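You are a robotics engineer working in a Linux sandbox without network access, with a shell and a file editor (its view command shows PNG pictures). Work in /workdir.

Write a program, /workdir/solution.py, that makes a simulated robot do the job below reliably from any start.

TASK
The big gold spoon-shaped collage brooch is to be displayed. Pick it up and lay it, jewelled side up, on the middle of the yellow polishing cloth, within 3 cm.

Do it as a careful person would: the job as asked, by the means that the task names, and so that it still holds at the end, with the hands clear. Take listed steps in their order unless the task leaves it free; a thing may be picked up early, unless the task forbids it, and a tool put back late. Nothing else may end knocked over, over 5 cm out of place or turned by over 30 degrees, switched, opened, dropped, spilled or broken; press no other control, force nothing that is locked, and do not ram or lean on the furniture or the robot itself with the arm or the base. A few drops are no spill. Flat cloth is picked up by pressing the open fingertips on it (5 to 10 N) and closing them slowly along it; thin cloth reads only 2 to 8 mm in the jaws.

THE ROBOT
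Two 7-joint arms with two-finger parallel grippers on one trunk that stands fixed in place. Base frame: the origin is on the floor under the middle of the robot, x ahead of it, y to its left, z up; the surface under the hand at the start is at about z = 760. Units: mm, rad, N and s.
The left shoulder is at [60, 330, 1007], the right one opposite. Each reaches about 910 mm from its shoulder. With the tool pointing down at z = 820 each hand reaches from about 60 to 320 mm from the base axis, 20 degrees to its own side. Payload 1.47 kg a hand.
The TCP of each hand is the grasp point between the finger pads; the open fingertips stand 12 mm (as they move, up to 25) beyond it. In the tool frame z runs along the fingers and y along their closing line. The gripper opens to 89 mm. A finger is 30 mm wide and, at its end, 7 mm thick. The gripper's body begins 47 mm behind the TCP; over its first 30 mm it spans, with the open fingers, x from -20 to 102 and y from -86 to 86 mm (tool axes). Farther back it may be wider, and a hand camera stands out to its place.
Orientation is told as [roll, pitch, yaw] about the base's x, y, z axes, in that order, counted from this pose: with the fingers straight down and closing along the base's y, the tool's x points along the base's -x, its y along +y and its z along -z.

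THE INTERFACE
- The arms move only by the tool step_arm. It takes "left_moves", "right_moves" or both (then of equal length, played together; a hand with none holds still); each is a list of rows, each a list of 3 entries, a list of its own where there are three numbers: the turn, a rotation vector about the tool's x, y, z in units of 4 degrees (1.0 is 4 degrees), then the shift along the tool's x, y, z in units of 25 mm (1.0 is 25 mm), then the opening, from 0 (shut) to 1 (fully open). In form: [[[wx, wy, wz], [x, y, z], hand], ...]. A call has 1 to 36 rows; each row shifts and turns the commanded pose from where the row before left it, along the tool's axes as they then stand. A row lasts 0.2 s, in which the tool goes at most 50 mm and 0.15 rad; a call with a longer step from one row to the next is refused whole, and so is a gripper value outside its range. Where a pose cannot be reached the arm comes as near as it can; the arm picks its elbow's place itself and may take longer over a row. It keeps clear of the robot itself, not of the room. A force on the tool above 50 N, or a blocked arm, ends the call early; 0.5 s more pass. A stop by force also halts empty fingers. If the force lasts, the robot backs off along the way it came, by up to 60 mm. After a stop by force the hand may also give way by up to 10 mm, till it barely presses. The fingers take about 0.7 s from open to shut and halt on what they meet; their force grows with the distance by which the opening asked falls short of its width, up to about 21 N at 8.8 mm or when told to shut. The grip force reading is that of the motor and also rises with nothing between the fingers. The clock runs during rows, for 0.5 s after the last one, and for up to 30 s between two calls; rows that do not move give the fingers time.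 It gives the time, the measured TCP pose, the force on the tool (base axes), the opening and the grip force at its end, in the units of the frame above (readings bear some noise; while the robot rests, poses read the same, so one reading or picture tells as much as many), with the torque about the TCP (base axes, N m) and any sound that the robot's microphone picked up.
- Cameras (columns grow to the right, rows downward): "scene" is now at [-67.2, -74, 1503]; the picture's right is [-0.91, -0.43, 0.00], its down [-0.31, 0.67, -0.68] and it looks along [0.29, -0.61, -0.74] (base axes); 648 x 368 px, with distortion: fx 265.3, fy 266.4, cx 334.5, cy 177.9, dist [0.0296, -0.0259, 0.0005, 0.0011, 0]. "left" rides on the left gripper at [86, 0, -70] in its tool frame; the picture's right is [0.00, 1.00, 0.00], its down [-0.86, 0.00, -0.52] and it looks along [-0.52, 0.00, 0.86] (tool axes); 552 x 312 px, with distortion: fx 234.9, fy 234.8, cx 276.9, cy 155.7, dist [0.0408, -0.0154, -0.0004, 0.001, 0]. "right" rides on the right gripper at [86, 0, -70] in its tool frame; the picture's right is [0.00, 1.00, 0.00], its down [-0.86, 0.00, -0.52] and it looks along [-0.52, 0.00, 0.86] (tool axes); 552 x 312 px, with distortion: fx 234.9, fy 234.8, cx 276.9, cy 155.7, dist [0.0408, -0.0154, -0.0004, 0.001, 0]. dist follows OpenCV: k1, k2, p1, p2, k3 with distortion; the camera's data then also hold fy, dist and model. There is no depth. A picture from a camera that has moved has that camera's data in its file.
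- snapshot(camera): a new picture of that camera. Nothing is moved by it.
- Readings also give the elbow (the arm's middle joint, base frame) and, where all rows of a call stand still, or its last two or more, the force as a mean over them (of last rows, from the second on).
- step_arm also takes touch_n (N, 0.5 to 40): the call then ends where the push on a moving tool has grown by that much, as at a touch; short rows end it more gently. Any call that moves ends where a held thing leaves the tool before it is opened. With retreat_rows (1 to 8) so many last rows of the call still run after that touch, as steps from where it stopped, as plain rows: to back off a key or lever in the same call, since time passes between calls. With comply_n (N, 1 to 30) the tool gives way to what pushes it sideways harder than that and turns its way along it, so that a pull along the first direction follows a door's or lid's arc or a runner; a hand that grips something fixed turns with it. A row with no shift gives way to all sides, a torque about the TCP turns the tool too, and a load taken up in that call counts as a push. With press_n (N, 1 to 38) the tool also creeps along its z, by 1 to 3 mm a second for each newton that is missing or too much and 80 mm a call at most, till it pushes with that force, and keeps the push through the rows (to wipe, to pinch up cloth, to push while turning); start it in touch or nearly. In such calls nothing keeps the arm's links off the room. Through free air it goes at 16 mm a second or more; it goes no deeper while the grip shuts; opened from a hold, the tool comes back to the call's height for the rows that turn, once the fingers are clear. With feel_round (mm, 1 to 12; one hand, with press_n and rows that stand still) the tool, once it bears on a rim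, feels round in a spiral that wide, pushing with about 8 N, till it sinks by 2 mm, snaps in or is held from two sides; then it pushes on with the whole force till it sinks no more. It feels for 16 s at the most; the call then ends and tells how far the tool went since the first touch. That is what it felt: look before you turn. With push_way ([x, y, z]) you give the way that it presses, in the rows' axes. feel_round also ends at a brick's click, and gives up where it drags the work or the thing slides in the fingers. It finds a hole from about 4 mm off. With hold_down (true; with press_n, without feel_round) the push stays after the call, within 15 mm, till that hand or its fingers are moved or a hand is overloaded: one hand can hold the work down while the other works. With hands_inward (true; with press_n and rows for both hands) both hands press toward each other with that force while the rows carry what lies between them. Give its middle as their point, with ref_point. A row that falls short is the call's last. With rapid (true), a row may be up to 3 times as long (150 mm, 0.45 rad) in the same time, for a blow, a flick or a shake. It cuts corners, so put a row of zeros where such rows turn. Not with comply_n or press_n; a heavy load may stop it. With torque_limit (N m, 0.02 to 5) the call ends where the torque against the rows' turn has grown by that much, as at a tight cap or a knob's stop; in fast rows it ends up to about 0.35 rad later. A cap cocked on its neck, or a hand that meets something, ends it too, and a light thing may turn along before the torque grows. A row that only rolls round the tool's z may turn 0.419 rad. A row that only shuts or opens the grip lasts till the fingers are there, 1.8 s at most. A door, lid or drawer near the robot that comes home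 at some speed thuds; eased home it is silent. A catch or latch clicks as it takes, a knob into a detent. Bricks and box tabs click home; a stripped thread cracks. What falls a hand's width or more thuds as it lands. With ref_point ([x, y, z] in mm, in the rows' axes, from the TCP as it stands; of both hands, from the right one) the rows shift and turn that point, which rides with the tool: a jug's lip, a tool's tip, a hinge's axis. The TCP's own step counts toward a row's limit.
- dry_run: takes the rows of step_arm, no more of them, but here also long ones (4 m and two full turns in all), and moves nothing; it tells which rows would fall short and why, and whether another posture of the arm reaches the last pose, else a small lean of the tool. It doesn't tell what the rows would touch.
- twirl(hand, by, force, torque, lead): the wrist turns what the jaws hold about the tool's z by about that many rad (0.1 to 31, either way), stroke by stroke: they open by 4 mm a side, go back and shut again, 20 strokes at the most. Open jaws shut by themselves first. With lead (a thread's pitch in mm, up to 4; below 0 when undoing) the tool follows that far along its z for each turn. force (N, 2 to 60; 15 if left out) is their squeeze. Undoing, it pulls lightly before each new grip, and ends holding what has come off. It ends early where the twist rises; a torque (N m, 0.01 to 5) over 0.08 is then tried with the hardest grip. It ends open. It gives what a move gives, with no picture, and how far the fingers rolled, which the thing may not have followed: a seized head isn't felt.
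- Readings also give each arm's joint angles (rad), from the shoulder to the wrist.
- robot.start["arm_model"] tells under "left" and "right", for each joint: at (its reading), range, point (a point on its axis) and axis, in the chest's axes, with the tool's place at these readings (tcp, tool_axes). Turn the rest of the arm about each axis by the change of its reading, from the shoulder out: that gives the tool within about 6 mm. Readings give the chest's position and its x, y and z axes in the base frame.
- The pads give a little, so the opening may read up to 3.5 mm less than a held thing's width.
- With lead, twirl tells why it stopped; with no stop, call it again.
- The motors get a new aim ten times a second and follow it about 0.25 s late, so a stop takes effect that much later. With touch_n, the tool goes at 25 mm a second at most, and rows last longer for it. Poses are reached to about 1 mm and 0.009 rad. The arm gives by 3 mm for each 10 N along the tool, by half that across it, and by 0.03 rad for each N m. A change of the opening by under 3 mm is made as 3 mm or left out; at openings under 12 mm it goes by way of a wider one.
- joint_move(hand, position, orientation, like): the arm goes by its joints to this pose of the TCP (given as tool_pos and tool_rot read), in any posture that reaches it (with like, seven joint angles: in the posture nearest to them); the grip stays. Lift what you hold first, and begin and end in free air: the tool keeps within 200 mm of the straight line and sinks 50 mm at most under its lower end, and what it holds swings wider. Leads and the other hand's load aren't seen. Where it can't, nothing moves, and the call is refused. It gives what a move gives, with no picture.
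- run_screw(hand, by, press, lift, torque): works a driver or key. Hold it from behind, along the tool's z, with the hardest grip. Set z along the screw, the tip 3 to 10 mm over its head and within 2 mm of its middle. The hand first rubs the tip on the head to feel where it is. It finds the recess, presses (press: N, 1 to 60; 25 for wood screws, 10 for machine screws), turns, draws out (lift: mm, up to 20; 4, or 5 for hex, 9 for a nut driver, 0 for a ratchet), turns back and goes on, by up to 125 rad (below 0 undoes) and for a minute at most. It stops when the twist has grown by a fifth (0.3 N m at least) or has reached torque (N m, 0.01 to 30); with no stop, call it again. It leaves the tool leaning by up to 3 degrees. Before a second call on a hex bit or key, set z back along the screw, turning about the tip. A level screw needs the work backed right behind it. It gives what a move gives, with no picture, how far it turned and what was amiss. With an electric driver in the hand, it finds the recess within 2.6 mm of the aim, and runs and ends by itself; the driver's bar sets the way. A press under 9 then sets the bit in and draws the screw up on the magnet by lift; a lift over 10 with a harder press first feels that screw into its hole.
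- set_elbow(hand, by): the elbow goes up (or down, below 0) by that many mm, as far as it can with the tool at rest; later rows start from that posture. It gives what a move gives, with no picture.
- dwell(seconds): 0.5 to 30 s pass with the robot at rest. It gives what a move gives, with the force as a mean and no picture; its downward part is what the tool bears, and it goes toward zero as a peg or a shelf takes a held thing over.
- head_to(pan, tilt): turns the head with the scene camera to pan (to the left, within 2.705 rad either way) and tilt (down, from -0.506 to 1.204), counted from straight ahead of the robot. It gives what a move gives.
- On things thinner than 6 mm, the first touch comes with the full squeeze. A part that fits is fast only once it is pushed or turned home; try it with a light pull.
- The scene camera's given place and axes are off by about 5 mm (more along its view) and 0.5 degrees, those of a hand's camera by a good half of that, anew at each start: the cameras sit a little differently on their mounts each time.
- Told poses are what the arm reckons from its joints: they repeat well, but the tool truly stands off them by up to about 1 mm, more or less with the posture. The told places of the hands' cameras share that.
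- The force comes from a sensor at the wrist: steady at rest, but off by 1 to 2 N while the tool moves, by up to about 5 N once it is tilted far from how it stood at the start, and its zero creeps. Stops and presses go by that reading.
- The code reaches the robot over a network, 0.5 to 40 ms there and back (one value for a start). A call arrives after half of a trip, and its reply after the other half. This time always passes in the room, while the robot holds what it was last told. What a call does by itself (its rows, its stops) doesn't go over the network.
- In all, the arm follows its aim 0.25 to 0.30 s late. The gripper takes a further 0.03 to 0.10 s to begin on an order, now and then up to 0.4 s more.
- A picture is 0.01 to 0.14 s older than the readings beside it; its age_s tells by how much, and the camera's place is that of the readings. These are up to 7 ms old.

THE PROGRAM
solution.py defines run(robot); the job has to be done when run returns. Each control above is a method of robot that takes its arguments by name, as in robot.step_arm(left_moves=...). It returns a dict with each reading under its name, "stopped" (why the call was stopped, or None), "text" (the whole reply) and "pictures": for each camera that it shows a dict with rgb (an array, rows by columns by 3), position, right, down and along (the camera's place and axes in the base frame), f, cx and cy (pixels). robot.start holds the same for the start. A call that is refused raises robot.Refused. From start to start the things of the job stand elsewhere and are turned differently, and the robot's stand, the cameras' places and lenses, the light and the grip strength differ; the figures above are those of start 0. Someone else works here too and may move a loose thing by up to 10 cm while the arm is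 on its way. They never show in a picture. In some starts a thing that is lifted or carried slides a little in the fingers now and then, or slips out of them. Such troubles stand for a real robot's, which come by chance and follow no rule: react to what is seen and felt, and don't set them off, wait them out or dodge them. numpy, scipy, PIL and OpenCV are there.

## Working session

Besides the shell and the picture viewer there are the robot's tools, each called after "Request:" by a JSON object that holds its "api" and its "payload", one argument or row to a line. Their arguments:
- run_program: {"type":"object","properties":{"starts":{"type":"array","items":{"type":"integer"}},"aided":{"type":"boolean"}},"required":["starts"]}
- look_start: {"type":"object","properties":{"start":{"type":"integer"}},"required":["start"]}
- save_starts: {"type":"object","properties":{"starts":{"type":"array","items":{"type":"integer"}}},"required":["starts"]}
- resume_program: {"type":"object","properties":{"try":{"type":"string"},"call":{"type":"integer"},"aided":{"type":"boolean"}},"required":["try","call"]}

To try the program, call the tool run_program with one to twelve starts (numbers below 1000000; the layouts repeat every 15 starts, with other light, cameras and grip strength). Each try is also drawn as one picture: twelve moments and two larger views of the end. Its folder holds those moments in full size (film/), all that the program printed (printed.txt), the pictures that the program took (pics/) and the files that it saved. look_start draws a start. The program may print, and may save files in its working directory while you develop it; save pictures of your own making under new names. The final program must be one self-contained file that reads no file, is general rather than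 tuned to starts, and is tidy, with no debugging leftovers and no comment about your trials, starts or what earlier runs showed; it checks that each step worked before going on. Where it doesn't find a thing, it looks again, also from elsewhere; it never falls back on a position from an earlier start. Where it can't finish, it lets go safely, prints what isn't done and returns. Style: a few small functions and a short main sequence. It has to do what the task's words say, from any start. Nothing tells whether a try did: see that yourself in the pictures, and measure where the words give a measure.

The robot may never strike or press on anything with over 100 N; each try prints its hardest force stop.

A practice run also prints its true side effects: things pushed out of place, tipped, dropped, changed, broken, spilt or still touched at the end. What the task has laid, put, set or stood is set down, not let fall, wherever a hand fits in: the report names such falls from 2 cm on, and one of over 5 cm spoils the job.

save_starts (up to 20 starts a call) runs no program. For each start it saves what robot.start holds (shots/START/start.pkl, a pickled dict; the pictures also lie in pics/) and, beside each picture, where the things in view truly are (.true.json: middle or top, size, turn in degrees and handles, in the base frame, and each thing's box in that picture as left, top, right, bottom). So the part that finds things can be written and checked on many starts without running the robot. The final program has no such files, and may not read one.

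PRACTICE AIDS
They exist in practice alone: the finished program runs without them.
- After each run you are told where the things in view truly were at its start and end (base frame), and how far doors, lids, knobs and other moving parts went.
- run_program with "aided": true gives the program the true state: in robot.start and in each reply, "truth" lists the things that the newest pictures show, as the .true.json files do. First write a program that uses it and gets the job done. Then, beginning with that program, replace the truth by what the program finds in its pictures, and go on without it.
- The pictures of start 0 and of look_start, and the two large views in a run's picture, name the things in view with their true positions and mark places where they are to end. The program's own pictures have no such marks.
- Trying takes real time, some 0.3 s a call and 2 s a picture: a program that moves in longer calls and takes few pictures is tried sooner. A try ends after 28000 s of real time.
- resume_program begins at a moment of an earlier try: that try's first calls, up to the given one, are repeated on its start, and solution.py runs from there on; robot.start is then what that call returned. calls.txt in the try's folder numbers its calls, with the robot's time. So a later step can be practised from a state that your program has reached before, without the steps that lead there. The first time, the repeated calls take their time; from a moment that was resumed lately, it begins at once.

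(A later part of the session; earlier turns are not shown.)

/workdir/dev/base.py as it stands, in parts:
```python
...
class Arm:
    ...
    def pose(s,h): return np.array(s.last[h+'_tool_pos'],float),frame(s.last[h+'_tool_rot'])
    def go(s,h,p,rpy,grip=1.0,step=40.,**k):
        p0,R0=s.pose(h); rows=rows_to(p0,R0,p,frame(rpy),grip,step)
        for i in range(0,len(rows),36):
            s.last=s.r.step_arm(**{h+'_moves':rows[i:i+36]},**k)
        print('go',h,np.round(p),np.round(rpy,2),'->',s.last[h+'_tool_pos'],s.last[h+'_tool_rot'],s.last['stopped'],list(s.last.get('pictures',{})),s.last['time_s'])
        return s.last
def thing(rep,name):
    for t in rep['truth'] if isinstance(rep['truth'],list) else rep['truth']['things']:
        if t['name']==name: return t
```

View /workdir/dev/v.png

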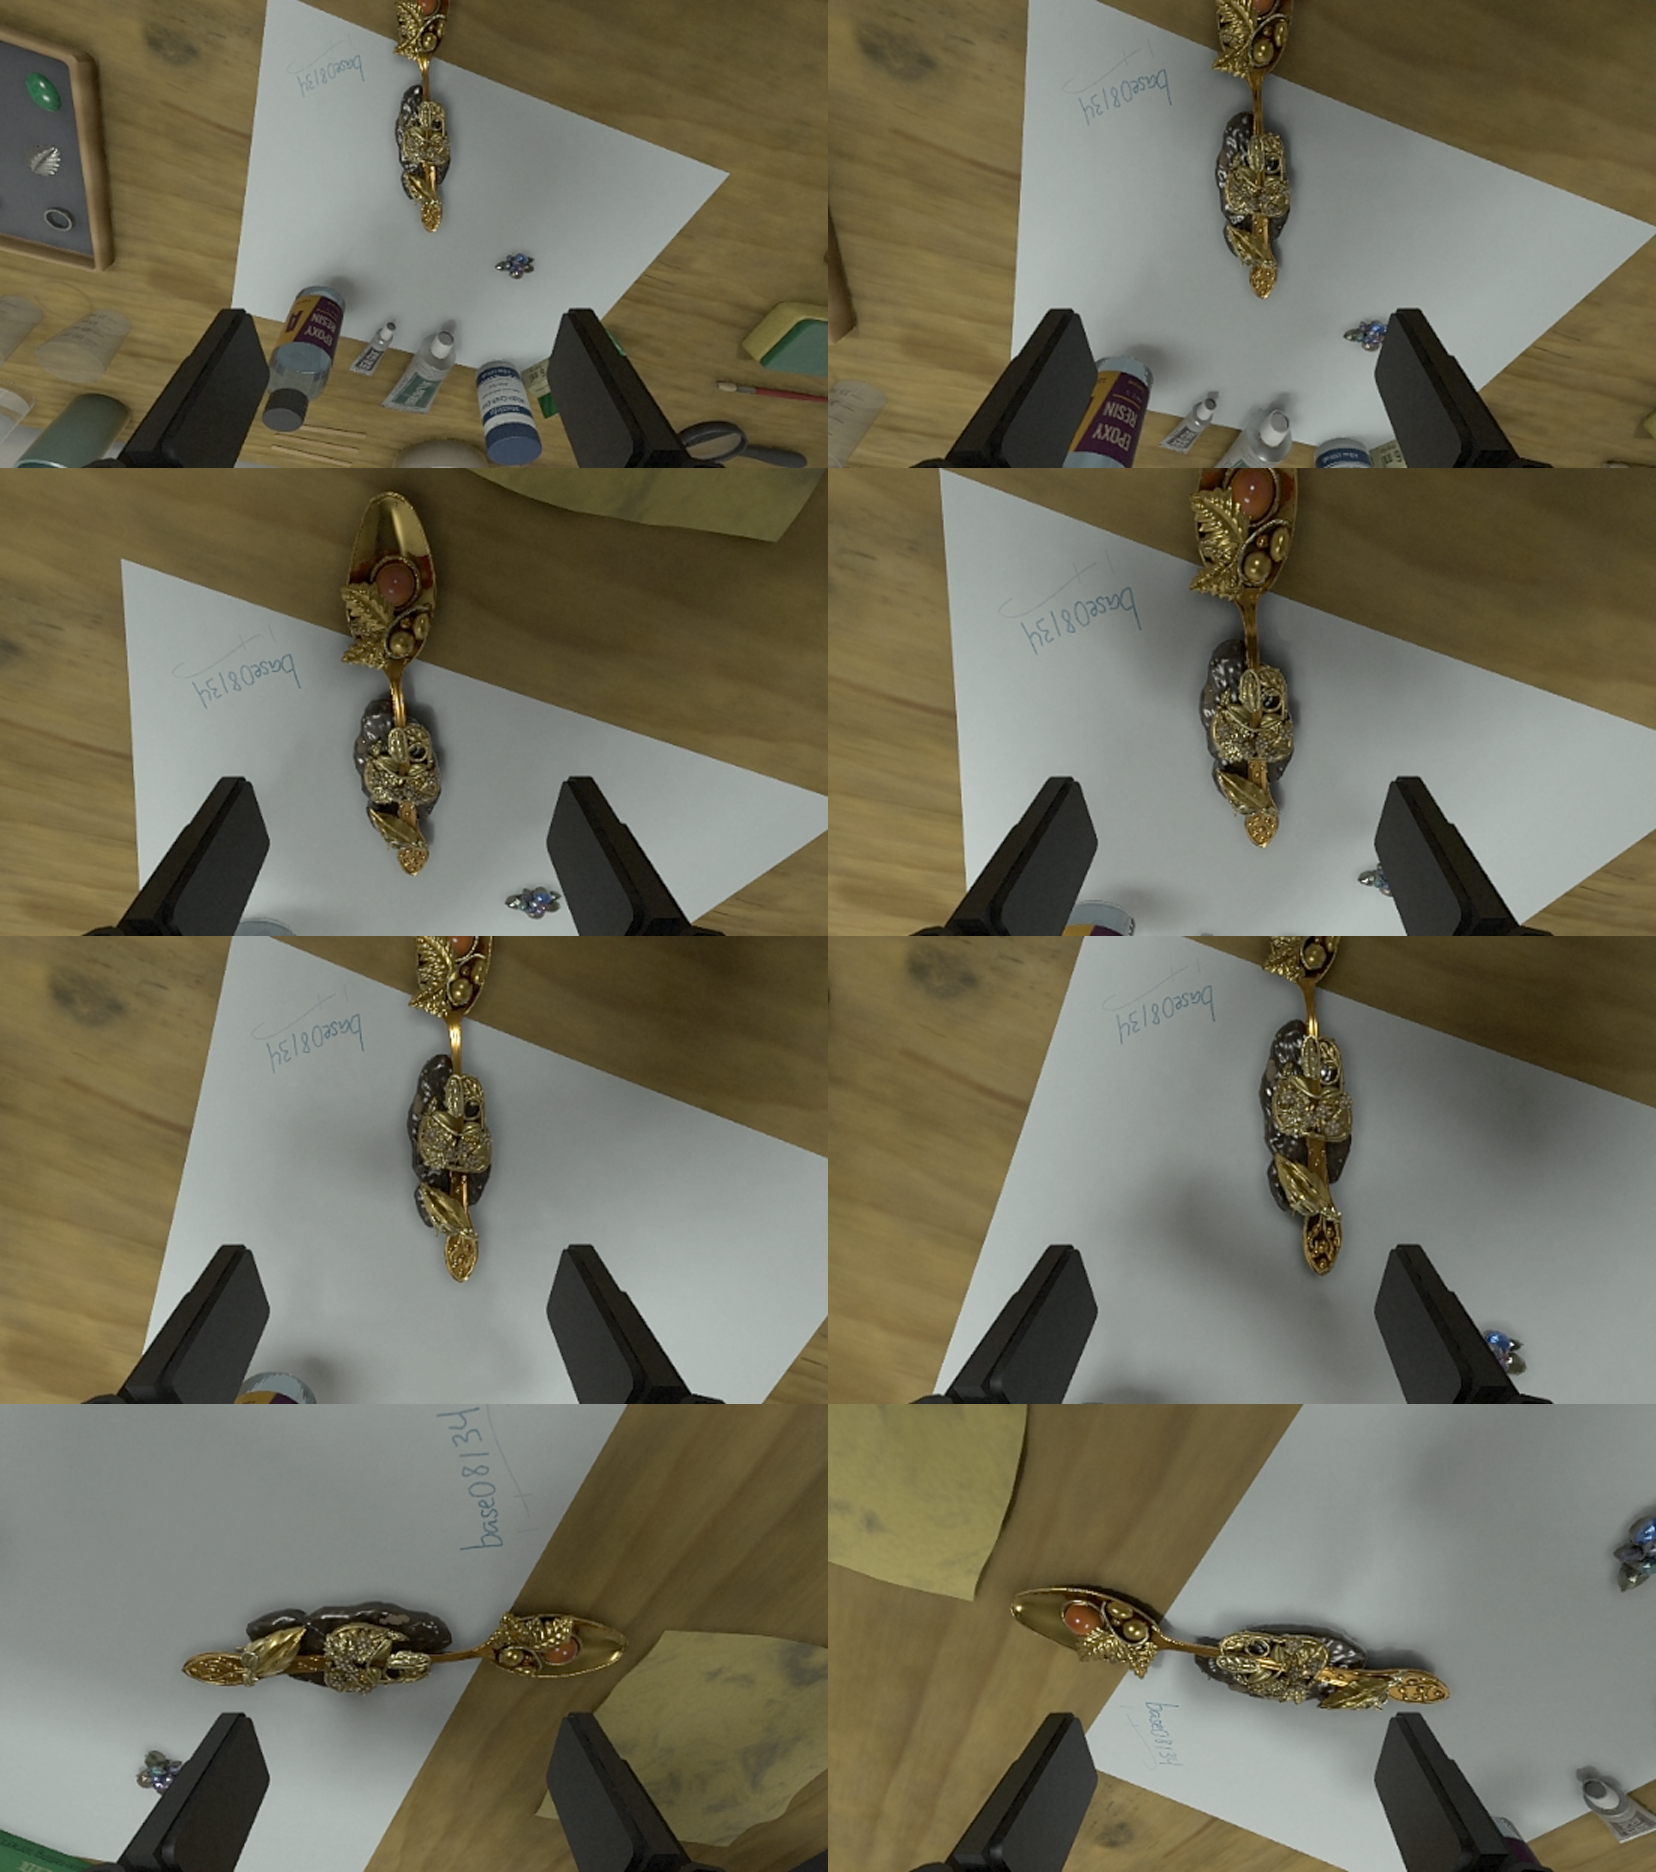

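```bash
cd /workdir; cat > dev/util.py <<'E'
import numpy as np, cv2, json, glob, pickle
def load(png):
    d=json.load(open(png[:-4]+'.json')); d={k:(np.array(v) if isinstance(v,list) else v) for k,v in d.items()}
    d['rgb']=cv2.imread(png)[:,:,::-1].copy(); return d
def project(pic,P):
    d=P-pic['position']; z=d@pic['along']; zz=np.maximum(z,1e-3)
    x=d@pic['right']/zz; y=d@pic['down']/zz
    k1,k2,p1,p2,k3=pic['dist']; r=x*x+y*y; g=1+k1*r+k2*r*r+k3*r**3
    u=pic['f']*(x*g+2*p1*x*y+p2*(r+2*x*x))+pic['cx']; v=pic['fy']*(y*g+p1*(r+2*y*y)+2*p2*x*y)+pic['cy']
    ok=(z>1)&(r<2.6)
    return np.where(ok,u,-99).astype(np.float32),np.where(ok,v,-99).astype(np.float32)
def ortho(pic,c,ang,L,W,res,z):
    a=(np.arange(int(L/res))+.5)*res-L/2; b=-((np.arange(int(W/res))+.5)*res-W/2)
    A,B=np.meshgrid(a,b); e=np.array([np.cos(ang),np.sin(ang)])
    P=np.dstack([c[0]+A*e[0]-B*e[1],c[1]+A*e[1]+B*e[0],np.zeros_like(A)+z])
    u,v=project(pic,P)
    return cv2.remap(pic['rgb'],u,v,cv2.INTER_LINEAR)
def save(n,im,g=1.0): cv2.imwrite(n,(255*(im[:,:,::-1]/255.)**g).astype(np.uint8))
E
cd dev; python3 -c "
from util import *
out=[]
for n in ['000','006','008','012','018','021']:
    p=load(f'../runs/002_start7/pics/{n}_right.png'); row=[]
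    for z in (762,772):
        o=ortho(p,(525,-415),0.35,220,70,0.25,z)
        for x in range(-100,101,20): cv2.line(o,(440+4*x,0),(440+4*x,279 if x==0 else 15),(0,255,0),1)
        for y in range(-30,31,10): cv2.line(o,(0,140+4*y),(879 if y==0 else 15,140+4*y),(0,255,0),1)
        row.append(o)
    out.append(np.hstack(row))
save('v.png',np.vstack(out),0.7)
"
```

```text
(no output)
```

View /workdir/dev/v.png

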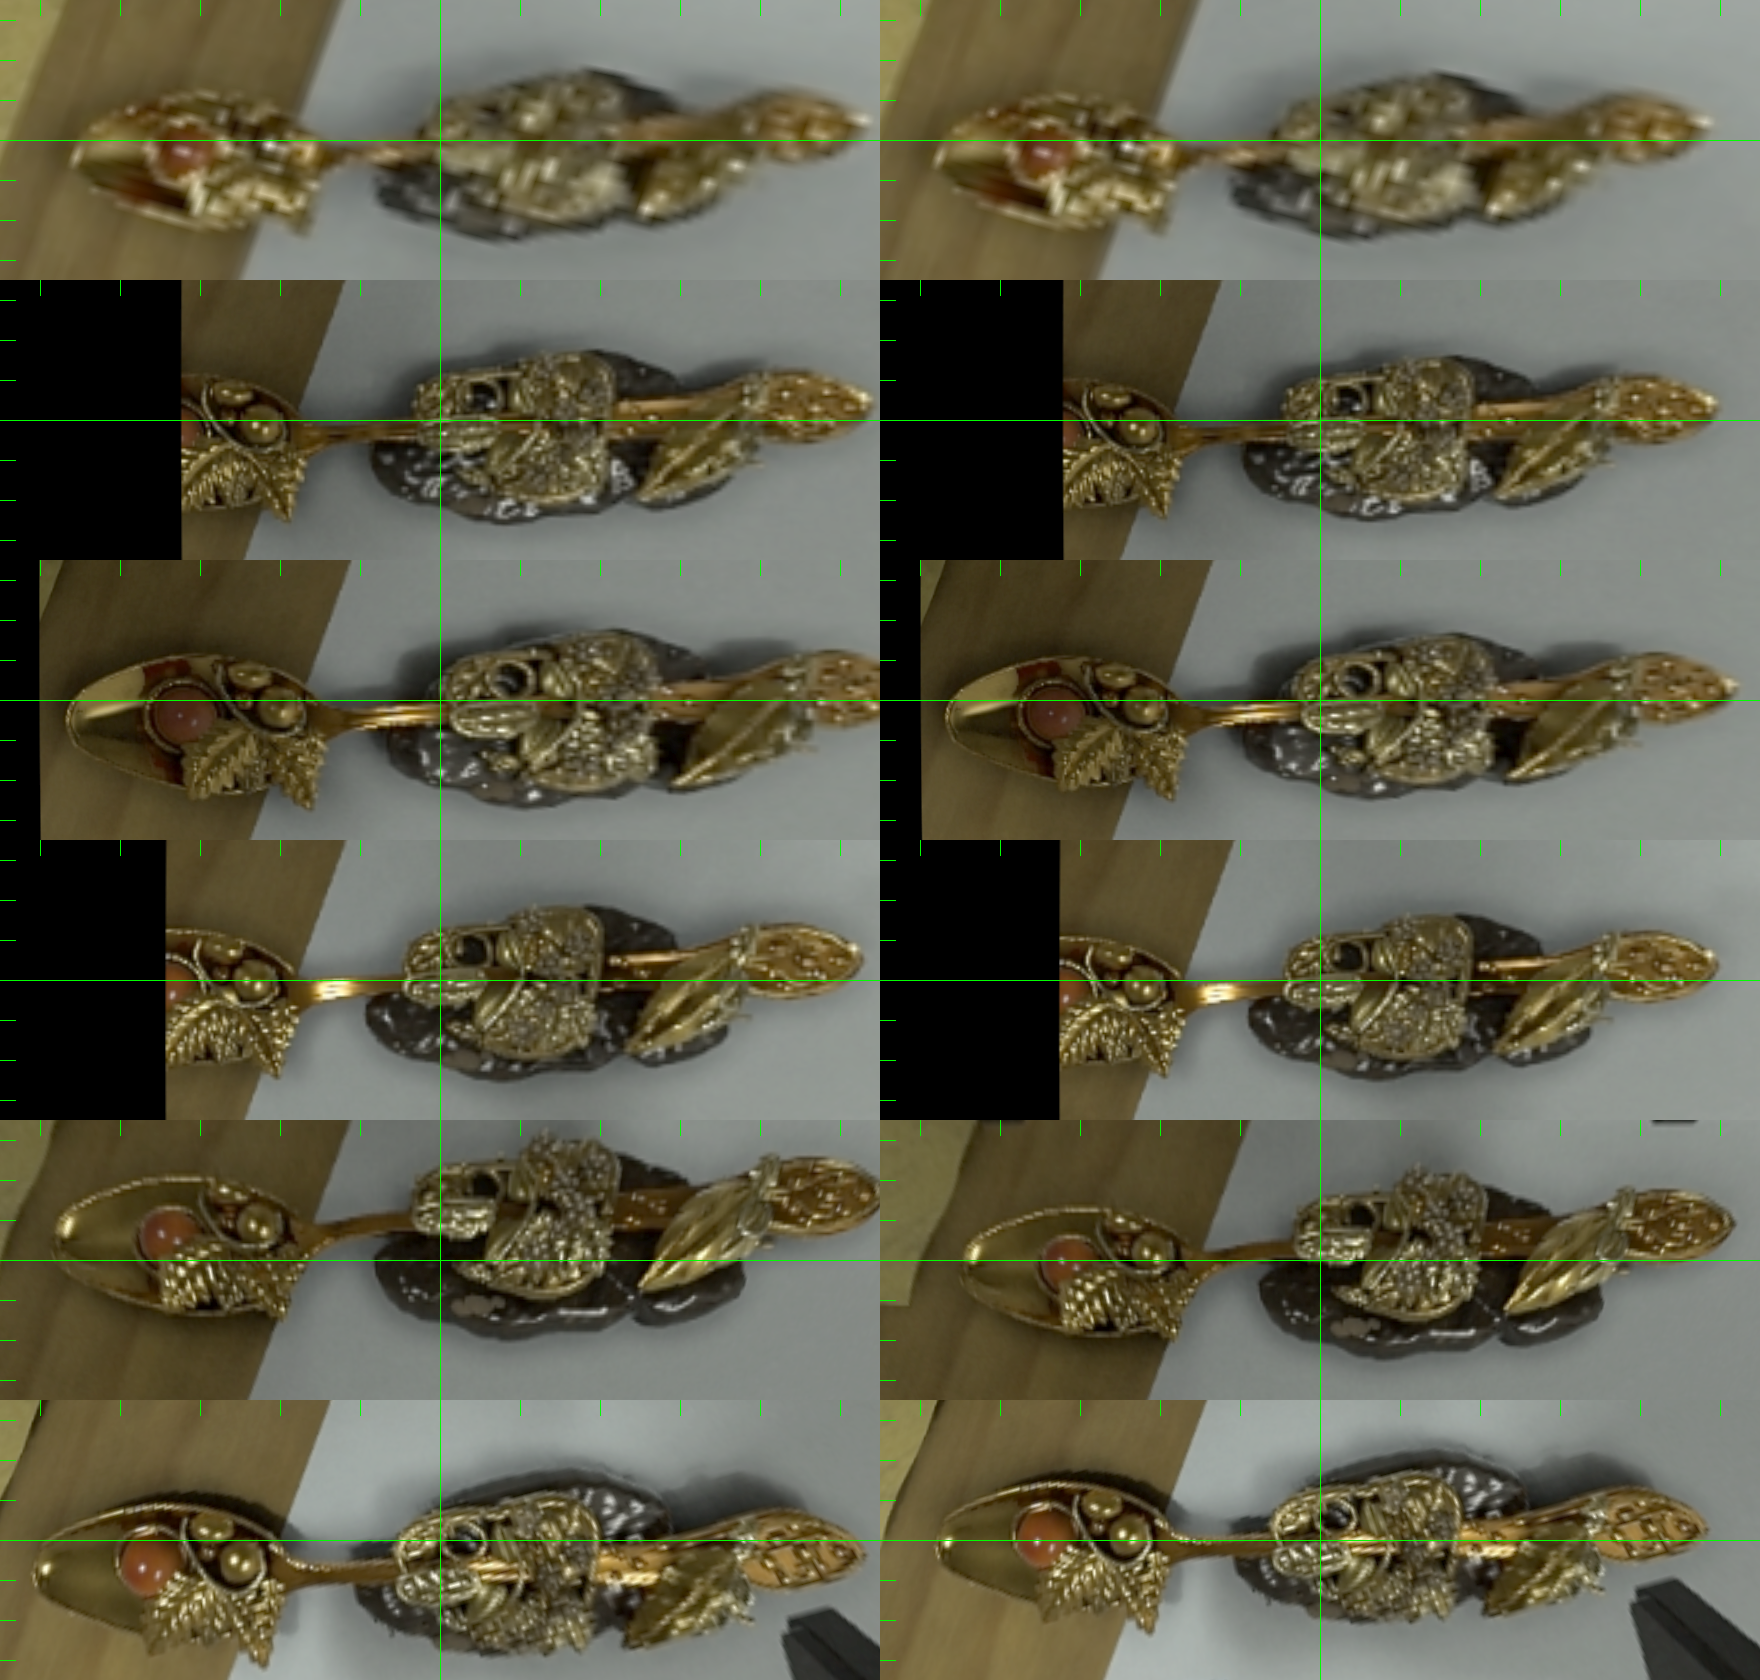

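View /workdir/runs/002_start7/film.png

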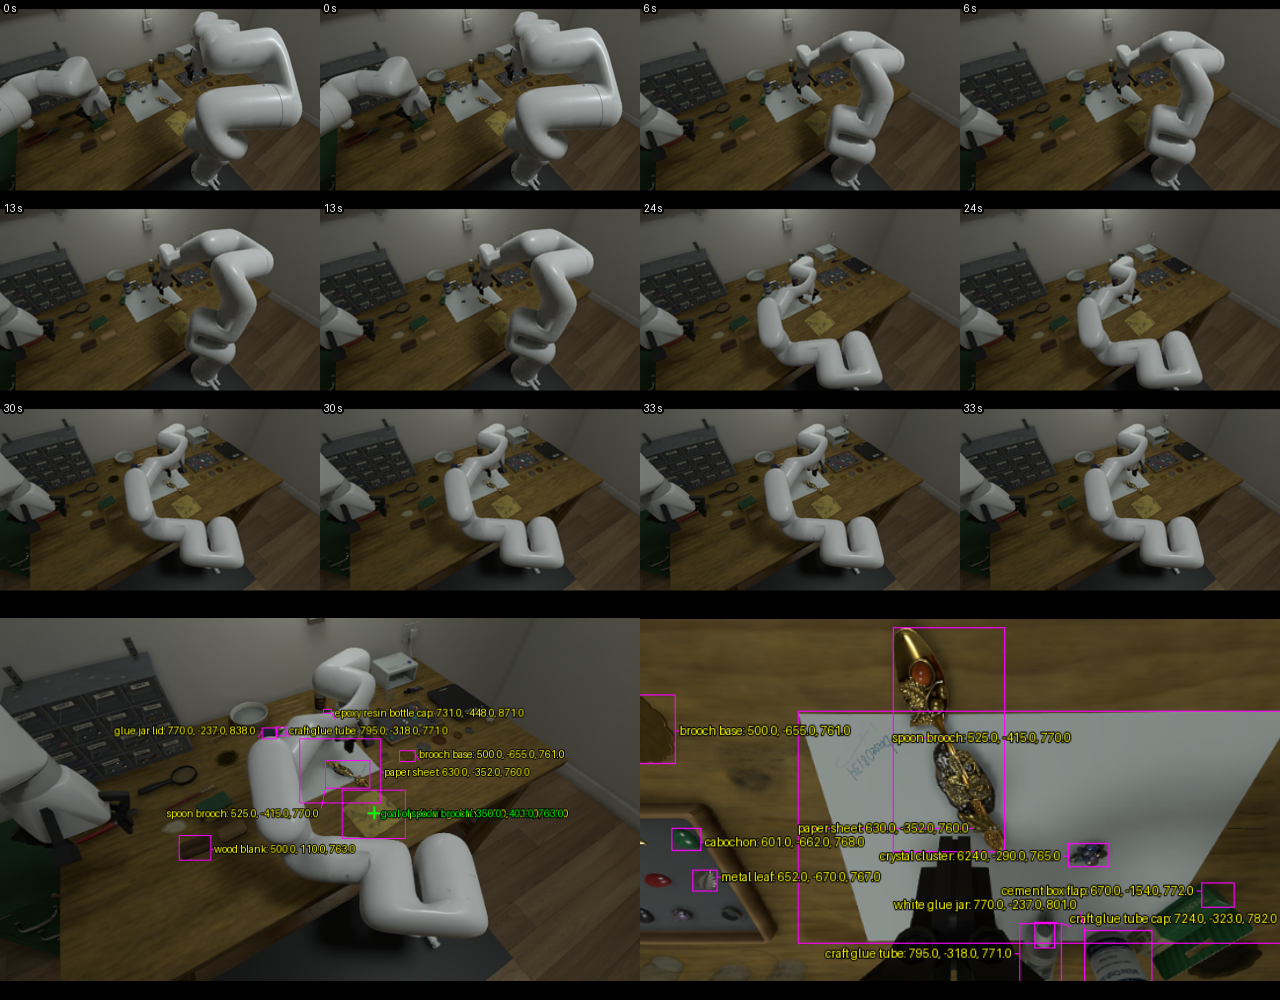

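```bash
cd /workdir; cat dev/base.py > solution.py; cat >> solution.py <<'E'
def show(r,t): print(t,r['time_s'],r['right_tool_pos'],r['right_tool_rot'],'F',r['right_wrist_force'],'M',r['right_moment'],'open',r['right_opening'],r['right_grip_force'],r['stopped'],[k for k in r if 'mean' in k or 'sound' in k])
def run(robot):
    a=Arm(robot)
    b=np.array(thing(robot.start,'spoon brooch')['centre'])
    c=np.array(thing(robot.start,'polishing cloth')['centre'])
    r=a.go('left',[400,200,1050],[0,0,0])
    for g in (1.0,0.8,0.65,0.45,0.2):
        a.go('right',[380,-600,795],[0,0,0.39],g)
        a.last=robot.step_arm(right_moves=[[[0,0,0],[0,0,0],g]]*4); show(a.last,'pre')
        r=a.go('right',[380,-600,765],[0,0,0.39],g,step=1.5,touch_n=2.5); show(r,'touch')
        a.last=robot.dwell(seconds=0.5); show(a.last,'dw')
        a.go('right',[380,-600,800],[0,0,0.39],g)
    print(r['text'])
    yaw=0.39; e=np.array([np.cos(yaw),np.sin(yaw),0]); n=np.array([-e[1],e[0],0])
    p=b+22*e-4*n
    a.go('right',[380,-600,880],[0,0,0.39],.75)
    a.go('right',[p[0],p[1],880],[0,0,yaw],.75); robot.snapshot(camera='right')
    a.go('right',[p[0],p[1],800],[0,0,yaw],.75); robot.snapshot(camera='right')
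    r=a.go('right',[p[0],p[1],765],[0,0,yaw],.75,step=1.5,touch_n=2.5); show(r,'touch')
    z=r['right_tool_pos'][2]
    r=a.go('right',[p[0],p[1],z+7],[0,0,yaw],.75); show(r,'up'); robot.snapshot(camera='right')
    a.last=robot.dwell(seconds=1); show(a.last,'dw')
    a.last=robot.step_arm(right_moves=[[[0,0,0],[0,0,0],g] for g in (0.65,0.55,0.45,0.35,0,0,0)]); show(a.last,'shut'); robot.snapshot(camera='right')
    r=a.go('right',[p[0],p[1],z+37],[0,0,yaw],0,step=10); show(r,'lift'); robot.snapshot(camera='right')
    a.last=robot.dwell(seconds=1); show(a.last,'dw'); print(a.last['text'])
    q=c+22*e-4*n
    r=a.go('right',[q[0],q[1],z+37],[0,0,yaw],0,step=20); show(r,'carry'); print(thing(robot.snapshot(camera='right'),'spoon brooch'))
    r=a.go('right',[q[0],q[1],z+2],[0,0,yaw],0,step=1.5,touch_n=2.); show(r,'down'); print(thing(robot.snapshot(camera='right'),'spoon brooch'))
    a.last=robot.step_arm(right_moves=[[[0,0,0],[0,0,0],g] for g in (0.45,0.5,0.55,0.65,0.75,0.75)]); show(a.last,'open'); robot.snapshot(camera='right')
    a.go('right',[q[0],q[1],900],[0,0,yaw],.75)
    a.go('right',[c[0]-20,c[1],950],[0,0,0],1); robot.snapshot(camera='right')
E
```

```text
(no output)
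```

Request:
{"api": "run_program", "payload": {
  "starts": [7],
  "aided": true
}}

```text
start 7: the program ran to its end; ended at 67 s after 49 calls; force stops 0; side effects: none; picture: runs/003_start7/film.png
truly, at the start (base frame, mm): spoon brooch middle [525.0, -415.0, 770.0], turned -90.0 degrees; polishing cloth middle [350.0, -401.0, 761.0], its own corners [[272.0, -337.0, 761.0], [286.0, -475.0, 761.0], [424.0, -460.0, 761.0], [409.0, -322.0, 761.0]], 94% lying open; wood blank middle [500.0, 0.0, 763.0], turned -87.0 degrees; sponge middle [600.0, 20.0, 776.0]; wood blank middle [500.0, 110.0, 763.0], turned -94.0 degrees; cement box flap middle [670.0, -154.0, 772.0], turned to -0.0 degrees (shut 0.0, open 150.0); glue brush middle [685.0, 80.0, 765.0], turned -82.0 degrees; brooch base middle [500.0, -655.0, 761.0], turned -90.0 degrees; cement box middle [717.0, -178.0, 784.0], turned -27.0 degrees; crystal cluster middle [624.0, -290.0, 765.0], turned -90.0 degrees; brooch base middle [503.0, -735.0, 761.0], turned -77.0 degrees; cabochon middle [601.0, -662.0, 768.0], turned -162.0 degrees; epoxy resin bottle cap middle [731.0, -448.0, 871.0], turned -88.0 degrees; glue jar lid middle [770.0, -237.0, 838.0], turned -52.0 degrees; scalloped plaque middle [807.0, -76.0, 762.0], turned -90.0 degrees; magnifying glass middle [790.0, 130.0, 769.0], turned -86.0 degrees
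truly, at the end (base frame, mm): spoon brooch middle [418.0, -419.0, 771.0], turned -81.0 degrees; polishing cloth middle [350.0, -401.0, 761.0], its own corners [[272.0, -337.0, 761.0], [286.0, -475.0, 761.0], [424.0, -460.0, 761.0], [409.0, -323.0, 761.0]], 94% lying open; wood blank middle [500.0, 110.0, 763.0], turned -94.0 degrees; paper sheet middle [630.0, -352.0, 760.0], its own corners [[491.0, -174.0, 760.0], [491.0, -530.0, 760.0], [770.0, -530.0, 760.0], [770.0, -174.0, 760.0]], 100% lying open; brooch base middle [500.0, -655.0, 761.0], turned -90.0 degrees; wood blank middle [500.0, 0.0, 763.0], turned -87.0 degrees; crystal cluster middle [624.0, -289.0, 765.0], turned -90.0 degrees; sponge middle [600.0, 20.0, 776.0]; epoxy resin bottle cap middle [731.0, -448.0, 871.0], turned -88.0 degrees; brooch base middle [503.0, -735.0, 761.0], turned -77.0 degrees; pliers middle [697.0, 318.0, 768.0], turned -85.0 degrees; glue brush middle [685.0, 80.0, 765.0], turned -82.0 degrees; epoxy resin bottle middle [731.0, -448.0, 818.0], turned -88.0 degrees; craft glue tube cap middle [724.0, -323.0, 782.0], turned -87.0 degrees; bead glue tube cap middle [736.0, -376.0, 770.0], turned -96.0 degrees
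truly, parts that move: cement box flap turns from 0 (shut) to 150 (open) degrees: -0 at the start, -0 to -0 on the way, -0 at the end
-0.01, -0.01] open 38.2 26.9 None ['left_mean force', 'right_mean force']
time_s: 55.3
left_tool_pos: [400.3, 199.6, 1050.3]
left_tool_rot: [0.0, 0.0, -0.002]
left_wrist_force: [0.0, 0.0, -0.1]
left_mean force: [0.02, -0.03, 0.0]
left_moment: [0.0, -0.02, -0.01]
left_opening: 88.9
left_grip_force: 0.0
left_joint angles: [0.405, -0.389, -0.031, 2.185, -0.012, 1.346, -2.765]
left_elbow: [3.0, 356.1, 1298.0]
right_tool_pos: [547.2, -410.1, 818.2]
right_tool_rot: [0.003, 0.0, 0.386]
right_wrist_force: [0.1, -0.1, -0.6]
right_mean force: [0.03, -0.05, -0.6]
right_moment: [0.02, -0.01, -0.01]
right_opening: 38.2
right_grip_force: 26.9
right_joint angles: [-0.686, 0.34, 0.539, 2.126, -0.251, 0.738, 2.772]
right_elbow: [185.0, -398.0, 1267.9]
chest position: [-0.1, -0.0, 1006.9]
chest axes: [[1.0, 0.0, 0.0], [0.0, 1.0, 0.0], [0.0, 0.0, 1.0]]
head pan, tilt: [-0.569, 0.796]
go right [ 372. -396.  818.] [0.   0.   0.39] -> [411.6, -399.7, 818.3] [-0.005, -0.009, 0.394] stopped in row 8 (right hand): the held thing left the tool; the commanded pose is now the measured one [] 57.1
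carry 57.1 [411.6, -399.7, 818.3] [-0.005, -0.009, 0.394] F [0.2, -0.4, 0.3] M [0.06, 0.02, -0.01] open 0.0 19.3 stopped in row 8 (right hand): the held thing left the tool; the commanded pose is now the measured one []
{'name': 'spoon brooch', 'centre': [410.0, -402.0, 771.0], 'size': [82.0, 175.0, 20.0], 'yaw': -82.0, 'tilt': 0, 'foot_top_z': [760.0, 781.0]}
go right [ 372. -396.  783.] [0.   0.   0.39] -> [388.9, -398.4, 798.0] [-0.005, -0.009, 0.394] stopped in row 23 (right hand): the force on the tool changed by as much as was asked; the commanded pose now lies on the row's line, as far along as the tool got [] 62.3
down 62.3 [388.9, -398.4, 798.0] [-0.005, -0.009, 0.394] F [-0.1, -0.4, 0.9] M [0.04, -0.02, 0.0] open 0.0 21.9 stopped in row 23 (right hand): the force on the tool changed by as much as was asked; the commanded pose now lies on the row's line, as far along as the tool got []
{'name': 'spoon brooch', 'centre': [410.0, -402.0, 770.0], 'size': [82.0, 175.0, 20.0], 'yaw': -82.0, 'tilt': 0, 'foot_top_z': [760.0, 781.0]}
open 64.4 [389.3, -398.5, 798.0] [-0.002, -0.005, 0.387] F [0.0, -0.1, 0.1] M [0.02, -0.01, 0.0] open 67.0 0.1 None ['left_mean force', 'right_mean force']
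go right [ 372. -396.  900.] [0.   0.   0.39] -> [371.0, -396.1, 899.2] [-0.001, -0.005, 0.389] None [] 65.6
go right [ 330. -401.  950.] [0 0 0] -> [330.5, -401.2, 950.2] [0.001, 0.006, 0.003] None [] 66.8
```

```bash
cd /workdir; grep -E '^(pre|touch|dw|up|shut|lift|carry|down|open)' runs/003_start7/printed.txt | cut -c1-150
python3 -c "
import cv2,glob,numpy as np
f=sorted(glob.glob('runs/003_start7/pics/*right.png'))
print(f)
ims=[cv2.imread(x) for x in f if '000' not in x][:9]
ims=[(255*(i/255.)**0.7).astype(np.uint8) for i in ims]
cv2.imwrite('dev/v.png',np.vstack([np.hstack(ims[i:i+3]) for i in range(0,9,3)]))
"
```

```text
pre 5.9 [379.8, -599.7, 795.1] [0.003, 0.002, 0.388] F [0.0, 0.0, -0.1] M [0.02, 0.01, 0.0] open 88.9 0.1 None ['left_mean force', 'right_mean force']
touch 10.1 [380.1, -599.9, 773.0] [-0.002, -0.003, 0.387] F [0.1, 0.0, 0.5] M [0.04, 0.03, 0.0] open 88.9 0.1 stopped in row 18 (right hand): the forc
dw 11.1 [380.1, -599.9, 773.0] [-0.004, -0.003, 0.387] F [0.3, 0.0, 0.5] M [0.01, 0.03, 0.0] open 88.9 0.2 None ['left_mean force', 'right_mean force'
pre 14.5 [380.5, -599.0, 794.0] [0.0, 0.0, 0.387] F [0.3, -0.3, 0.0] M [0.05, 0.04, 0.01] open 70.9 0.0 None ['left_mean force', 'right_mean force']
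touch 17.6 [380.4, -599.5, 779.1] [0.0, 0.0, 0.387] F [0.0, 0.0, 0.6] M [-0.01, 0.01, 0.01] open 70.9 0.1 stopped in row 13 (right hand): the force on
dw 18.6 [380.4, -599.5, 779.1] [0.0, 0.0, 0.387] F [-0.3, -0.1, 0.3] M [0.02, -0.02, -0.01] open 70.9 0.0 None ['left_mean force', 'right_mean force']
pre 21.5 [380.6, -600.0, 794.8] [-0.002, 0.0, 0.388] F [0.1, 0.0, 0.2] M [0.01, 0.03, 0.0] open 58.0 0.0 None ['left_mean force', 'right_mean force']
touch 24.1 [381.1, -600.1, 781.9] [-0.002, 0.0, 0.388] F [0.0, -0.3, 0.6] M [0.01, 0.0, 0.0] open 58.0 0.2 stopped in row 10 (right hand): the force o
dw 25.1 [381.1, -600.1, 781.9] [-0.002, 0.0, 0.388] F [-0.1, -0.1, 0.5] M [0.0, 0.01, 0.0] open 58.0 0.3 None ['left_mean force', 'right_mean force']
pre 28.5 [380.2, -600.5, 795.0] [0.001, 0.0, 0.388] F [-0.2, 0.1, 0.2] M [-0.01, -0.03, 0.0] open 40.0 0.0 None ['left_mean force', 'right_mean force'
touch 30.8 [379.9, -600.8, 785.0] [0.001, 0.0, 0.388] F [0.1, -0.1, 0.5] M [0.04, 0.03, -0.01] open 40.0 0.1 stopped in row 9 (right hand): the force 
dw 31.9 [380.1, -600.9, 785.0] [0.001, 0.0, 0.388] F [0.1, 0.0, 0.0] M [0.01, 0.01, 0.0] open 40.0 0.0 None ['left_mean force', 'right_mean force']
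pre 35.3 [379.0, -600.3, 795.2] [0.001, 0.0, 0.388] F [-0.1, -0.3, 0.2] M [0.04, -0.02, 0.0] open 18.0 0.0 None ['left_mean force', 'right_mean force'
touch 37.5 [379.4, -599.7, 785.7] [0.002, 0.0, 0.396] F [-0.2, 0.1, 0.9] M [0.02, -0.03, 0.01] open 18.0 0.1 stopped in row 9 (right hand): the force 
dw 38.5 [379.5, -599.8, 785.7] [0.002, 0.0, 0.396] F [-0.2, 0.0, 0.4] M [0.03, -0.01, 0.01] open 18.0 0.1 None ['left_mean force', 'right_mean force']
touch 47.2 [547.6, -409.0, 781.4] [-0.002, -0.002, 0.395] F [-0.2, -0.1, 0.4] M [0.03, -0.03, 0.0] open 65.9 0.1 stopped in row 16 (right hand): the f
up 48.0 [546.4, -411.2, 787.5] [0.005, 0.003, 0.386] F [0.1, -0.1, 0.0] M [0.01, 0.01, 0.0] open 65.9 0.2 None []
dw 49.5 [546.8, -411.1, 787.9] [0.005, 0.002, 0.386] F [0.1, 0.0, 0.1] M [0.0, 0.01, 0.0] open 65.9 0.1 None ['left_mean force', 'right_mean force']
shut 52.4 [546.2, -410.8, 788.2] [0.005, 0.0, 0.386] F [-1.1, -1.0, 5.3] M [0.06, -0.11, -0.03] open 38.2 27.6 None ['left_mean force', 'right_mean fo
lift 53.7 [547.0, -410.1, 818.2] [0.003, 0.0, 0.386] F [-0.2, -0.3, -0.7] M [0.06, -0.04, -0.01] open 38.2 27.1 None []
dw 55.3 [547.2, -410.1, 818.2] [0.003, 0.0, 0.386] F [0.1, -0.1, -0.6] M [0.02, -0.01, -0.01] open 38.2 26.9 None ['left_mean force', 'right_mean forc
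carry 57.1 [411.6, -399.7, 818.3] [-0.005, -0.009, 0.394] F [0.2, -0.4, 0.3] M [0.06, 0.02, -0.01] open 0.0 19.3 stopped in row 8 (right hand): the he
down 62.3 [388.9, -398.4, 798.0] [-0.005, -0.009, 0.394] F [-0.1, -0.4, 0.9] M [0.04, -0.02, 0.0] open 0.0 21.9 stopped in row 23 (right hand): the fo
open 64.4 [389.3, -398.5, 798.0] [-0.002, -0.005, 0.387] F [0.0, -0.1, 0.1] M [0.02, -0.01, 0.0] open 67.0 0.1 None ['left_mean force', 'right_mean fo
['runs/003_start7/pics/000_right.png', 'runs/003_start7/pics/035_right.png', 'runs/003_start7/pics/038_right.png', 'runs/003_start7/pics/041_right.png', 'runs/003_start7/pics/045_right.png', 'runs/003_start7/pics/047_right.png', 'runs/003_start7/pics/051_right.png', 'runs/003_start7/pics/054_right.png', 'runs/003_start7/pics/056_right.png', 'runs/003_start7/pics/059_right.png']
```

View /workdir/dev/v.png

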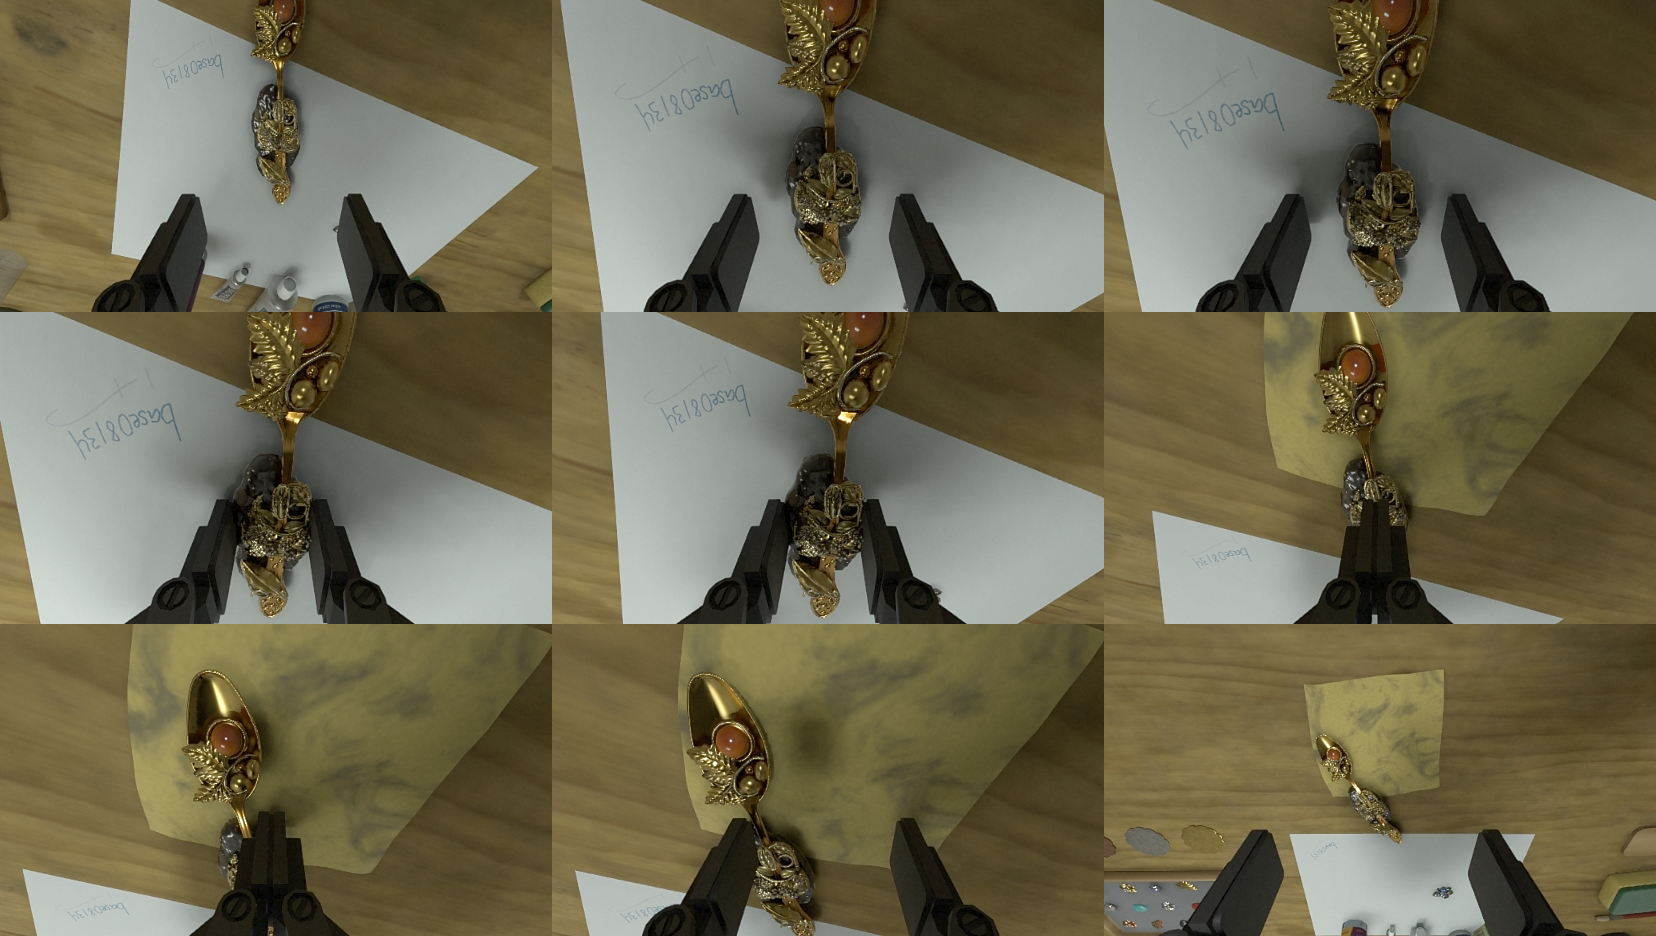

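```bash
cd /workdir; cat dev/base.py | sed "/print('go'/d" > solution.py; cat >> solution.py <<'E'
import json
def show(r,t): print(t,r['time_s'],r['right_tool_pos'],r['right_tool_rot'],'F',r['right_wrist_force'],'open',r['right_opening'],r['right_grip_force'],(r['stopped'] or '')[:70],[l for l in r['text'].split('\n') if 'sound' in l or 'reach' in l or 'heard' in l])
class W:
    def __init__(s,robot): s.r=robot; s.b=None; s.c=None; s.up(robot.start); s.log=[]
    def up(s,rep):
        s.b=thing(rep,'spoon brooch') or s.b; s.c=thing(rep,'polishing cloth') or s.c
    def snap(s,tag):
        rep=s.r.snapshot(camera='right'); s.up(rep)
        s.log.append(dict(tag=tag,pic=rep['pictures']['right'],b=s.b,c=s.c,truth=rep['truth']))
        pickle.dump(s.log,open('log.pkl','wb'))
        print('   snap',tag,s.b['centre'],s.b['yaw'],s.b['tilt'],s.c['centre'])
    def bp(s):
        yaw=np.radians(s.b['yaw']+90)+0.39
        return np.array(s.b['centre']),yaw,np.array([np.cos(yaw),np.sin(yaw),0]),np.array([-np.sin(yaw),np.cos(yaw),0])
def run(robot):
    a=Arm(robot); w=W(robot); OFF=16
    r=a.go('left',[400,200,1050],[0,0,0])
    a.go('right',[380,-330,1060],[0,0.15,0]); w.snap('over')
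    a.go('right',[600,-330,1060],[0,0.25,0]); w.snap('over')
    for k in range(4):
        b,yaw,e,n=w.bp(); p=b-25*e
        a.go('right',[p[0],p[1],920],[0,0,yaw]); w.snap('close')
        b,yaw,e,n=w.bp(); p=b+OFF*e-4*n
        a.go('right',[p[0],p[1],920],[0,0,yaw],.72)
        a.go('right',[p[0],p[1],815],[0,0,yaw],.72,step=20); w.snap('pre')
        if np.linalg.norm(w.bp()[0]-b)>5: print('MOVED'); a.go('right',[p[0],p[1],920],[0,0,yaw],.72); continue
        r=a.go('right',[p[0],p[1],792],[0,0,yaw],.72,step=5,touch_n=2.5)
        r=a.go('right',[p[0],p[1],770],[0,0,yaw],.72,step=1.5,touch_n=2.5); show(r,'touch')
        z=r['right_tool_pos'][2]
        r=a.go('right',[p[0],p[1],z+4.5],[0,0,yaw],.72); show(r,'up')
        a.last=robot.step_arm(right_moves=[[[0,0,0],[0,0,0],g] for g in (0.65,0.55,0.45,0.35,0,0,0)]); show(a.last,'shut'); w.snap('shut')
        r=a.go('right',[p[0],p[1],z+37],[0,0,yaw],0,step=8); show(r,'lift'); w.snap('lift')
        if r['right_opening']>20:
          for j in range(3):
            q=np.array(w.c['centre'])+OFF*e-4*n; c0=w.c['centre']
            r=a.go('right',[q[0],q[1],z+37],[0,0,yaw],0,step=20); show(r,'carry'); w.snap('carry')
            if r['right_opening']<20 or np.linalg.norm(np.array(c0)-w.c['centre'])<5: break
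            print('CLOTH MOVED')
        if r['right_opening']<20:
            print('LOST'); p=a.pose('right')[0]; a.go('right',[p[0],p[1],920],[0,0,yaw],1); w.snap('lost'); continue
        r=a.go('right',[q[0],q[1],z+2],[0,0,yaw],0,step=1.5,touch_n=2.); show(r,'down'); w.snap('down')
        a.last=robot.step_arm(right_moves=[[[0,0,0],[0,0,0],g] for g in (0.45,0.5,0.55,0.65,0.72,0.72)]); show(a.last,'open')
        a.go('right',[q[0],q[1],920],[0,0,yaw],.72,step=20)
        p=np.array(w.c['centre'])-25*e
        a.go('right',[p[0],p[1],940],[0,0,yaw],1); w.snap('end')
        if np.linalg.norm(w.bp()[0][:2]-w.c['centre'][:2])<15: print('DONE'); break
E
```

```text
(no output)
```

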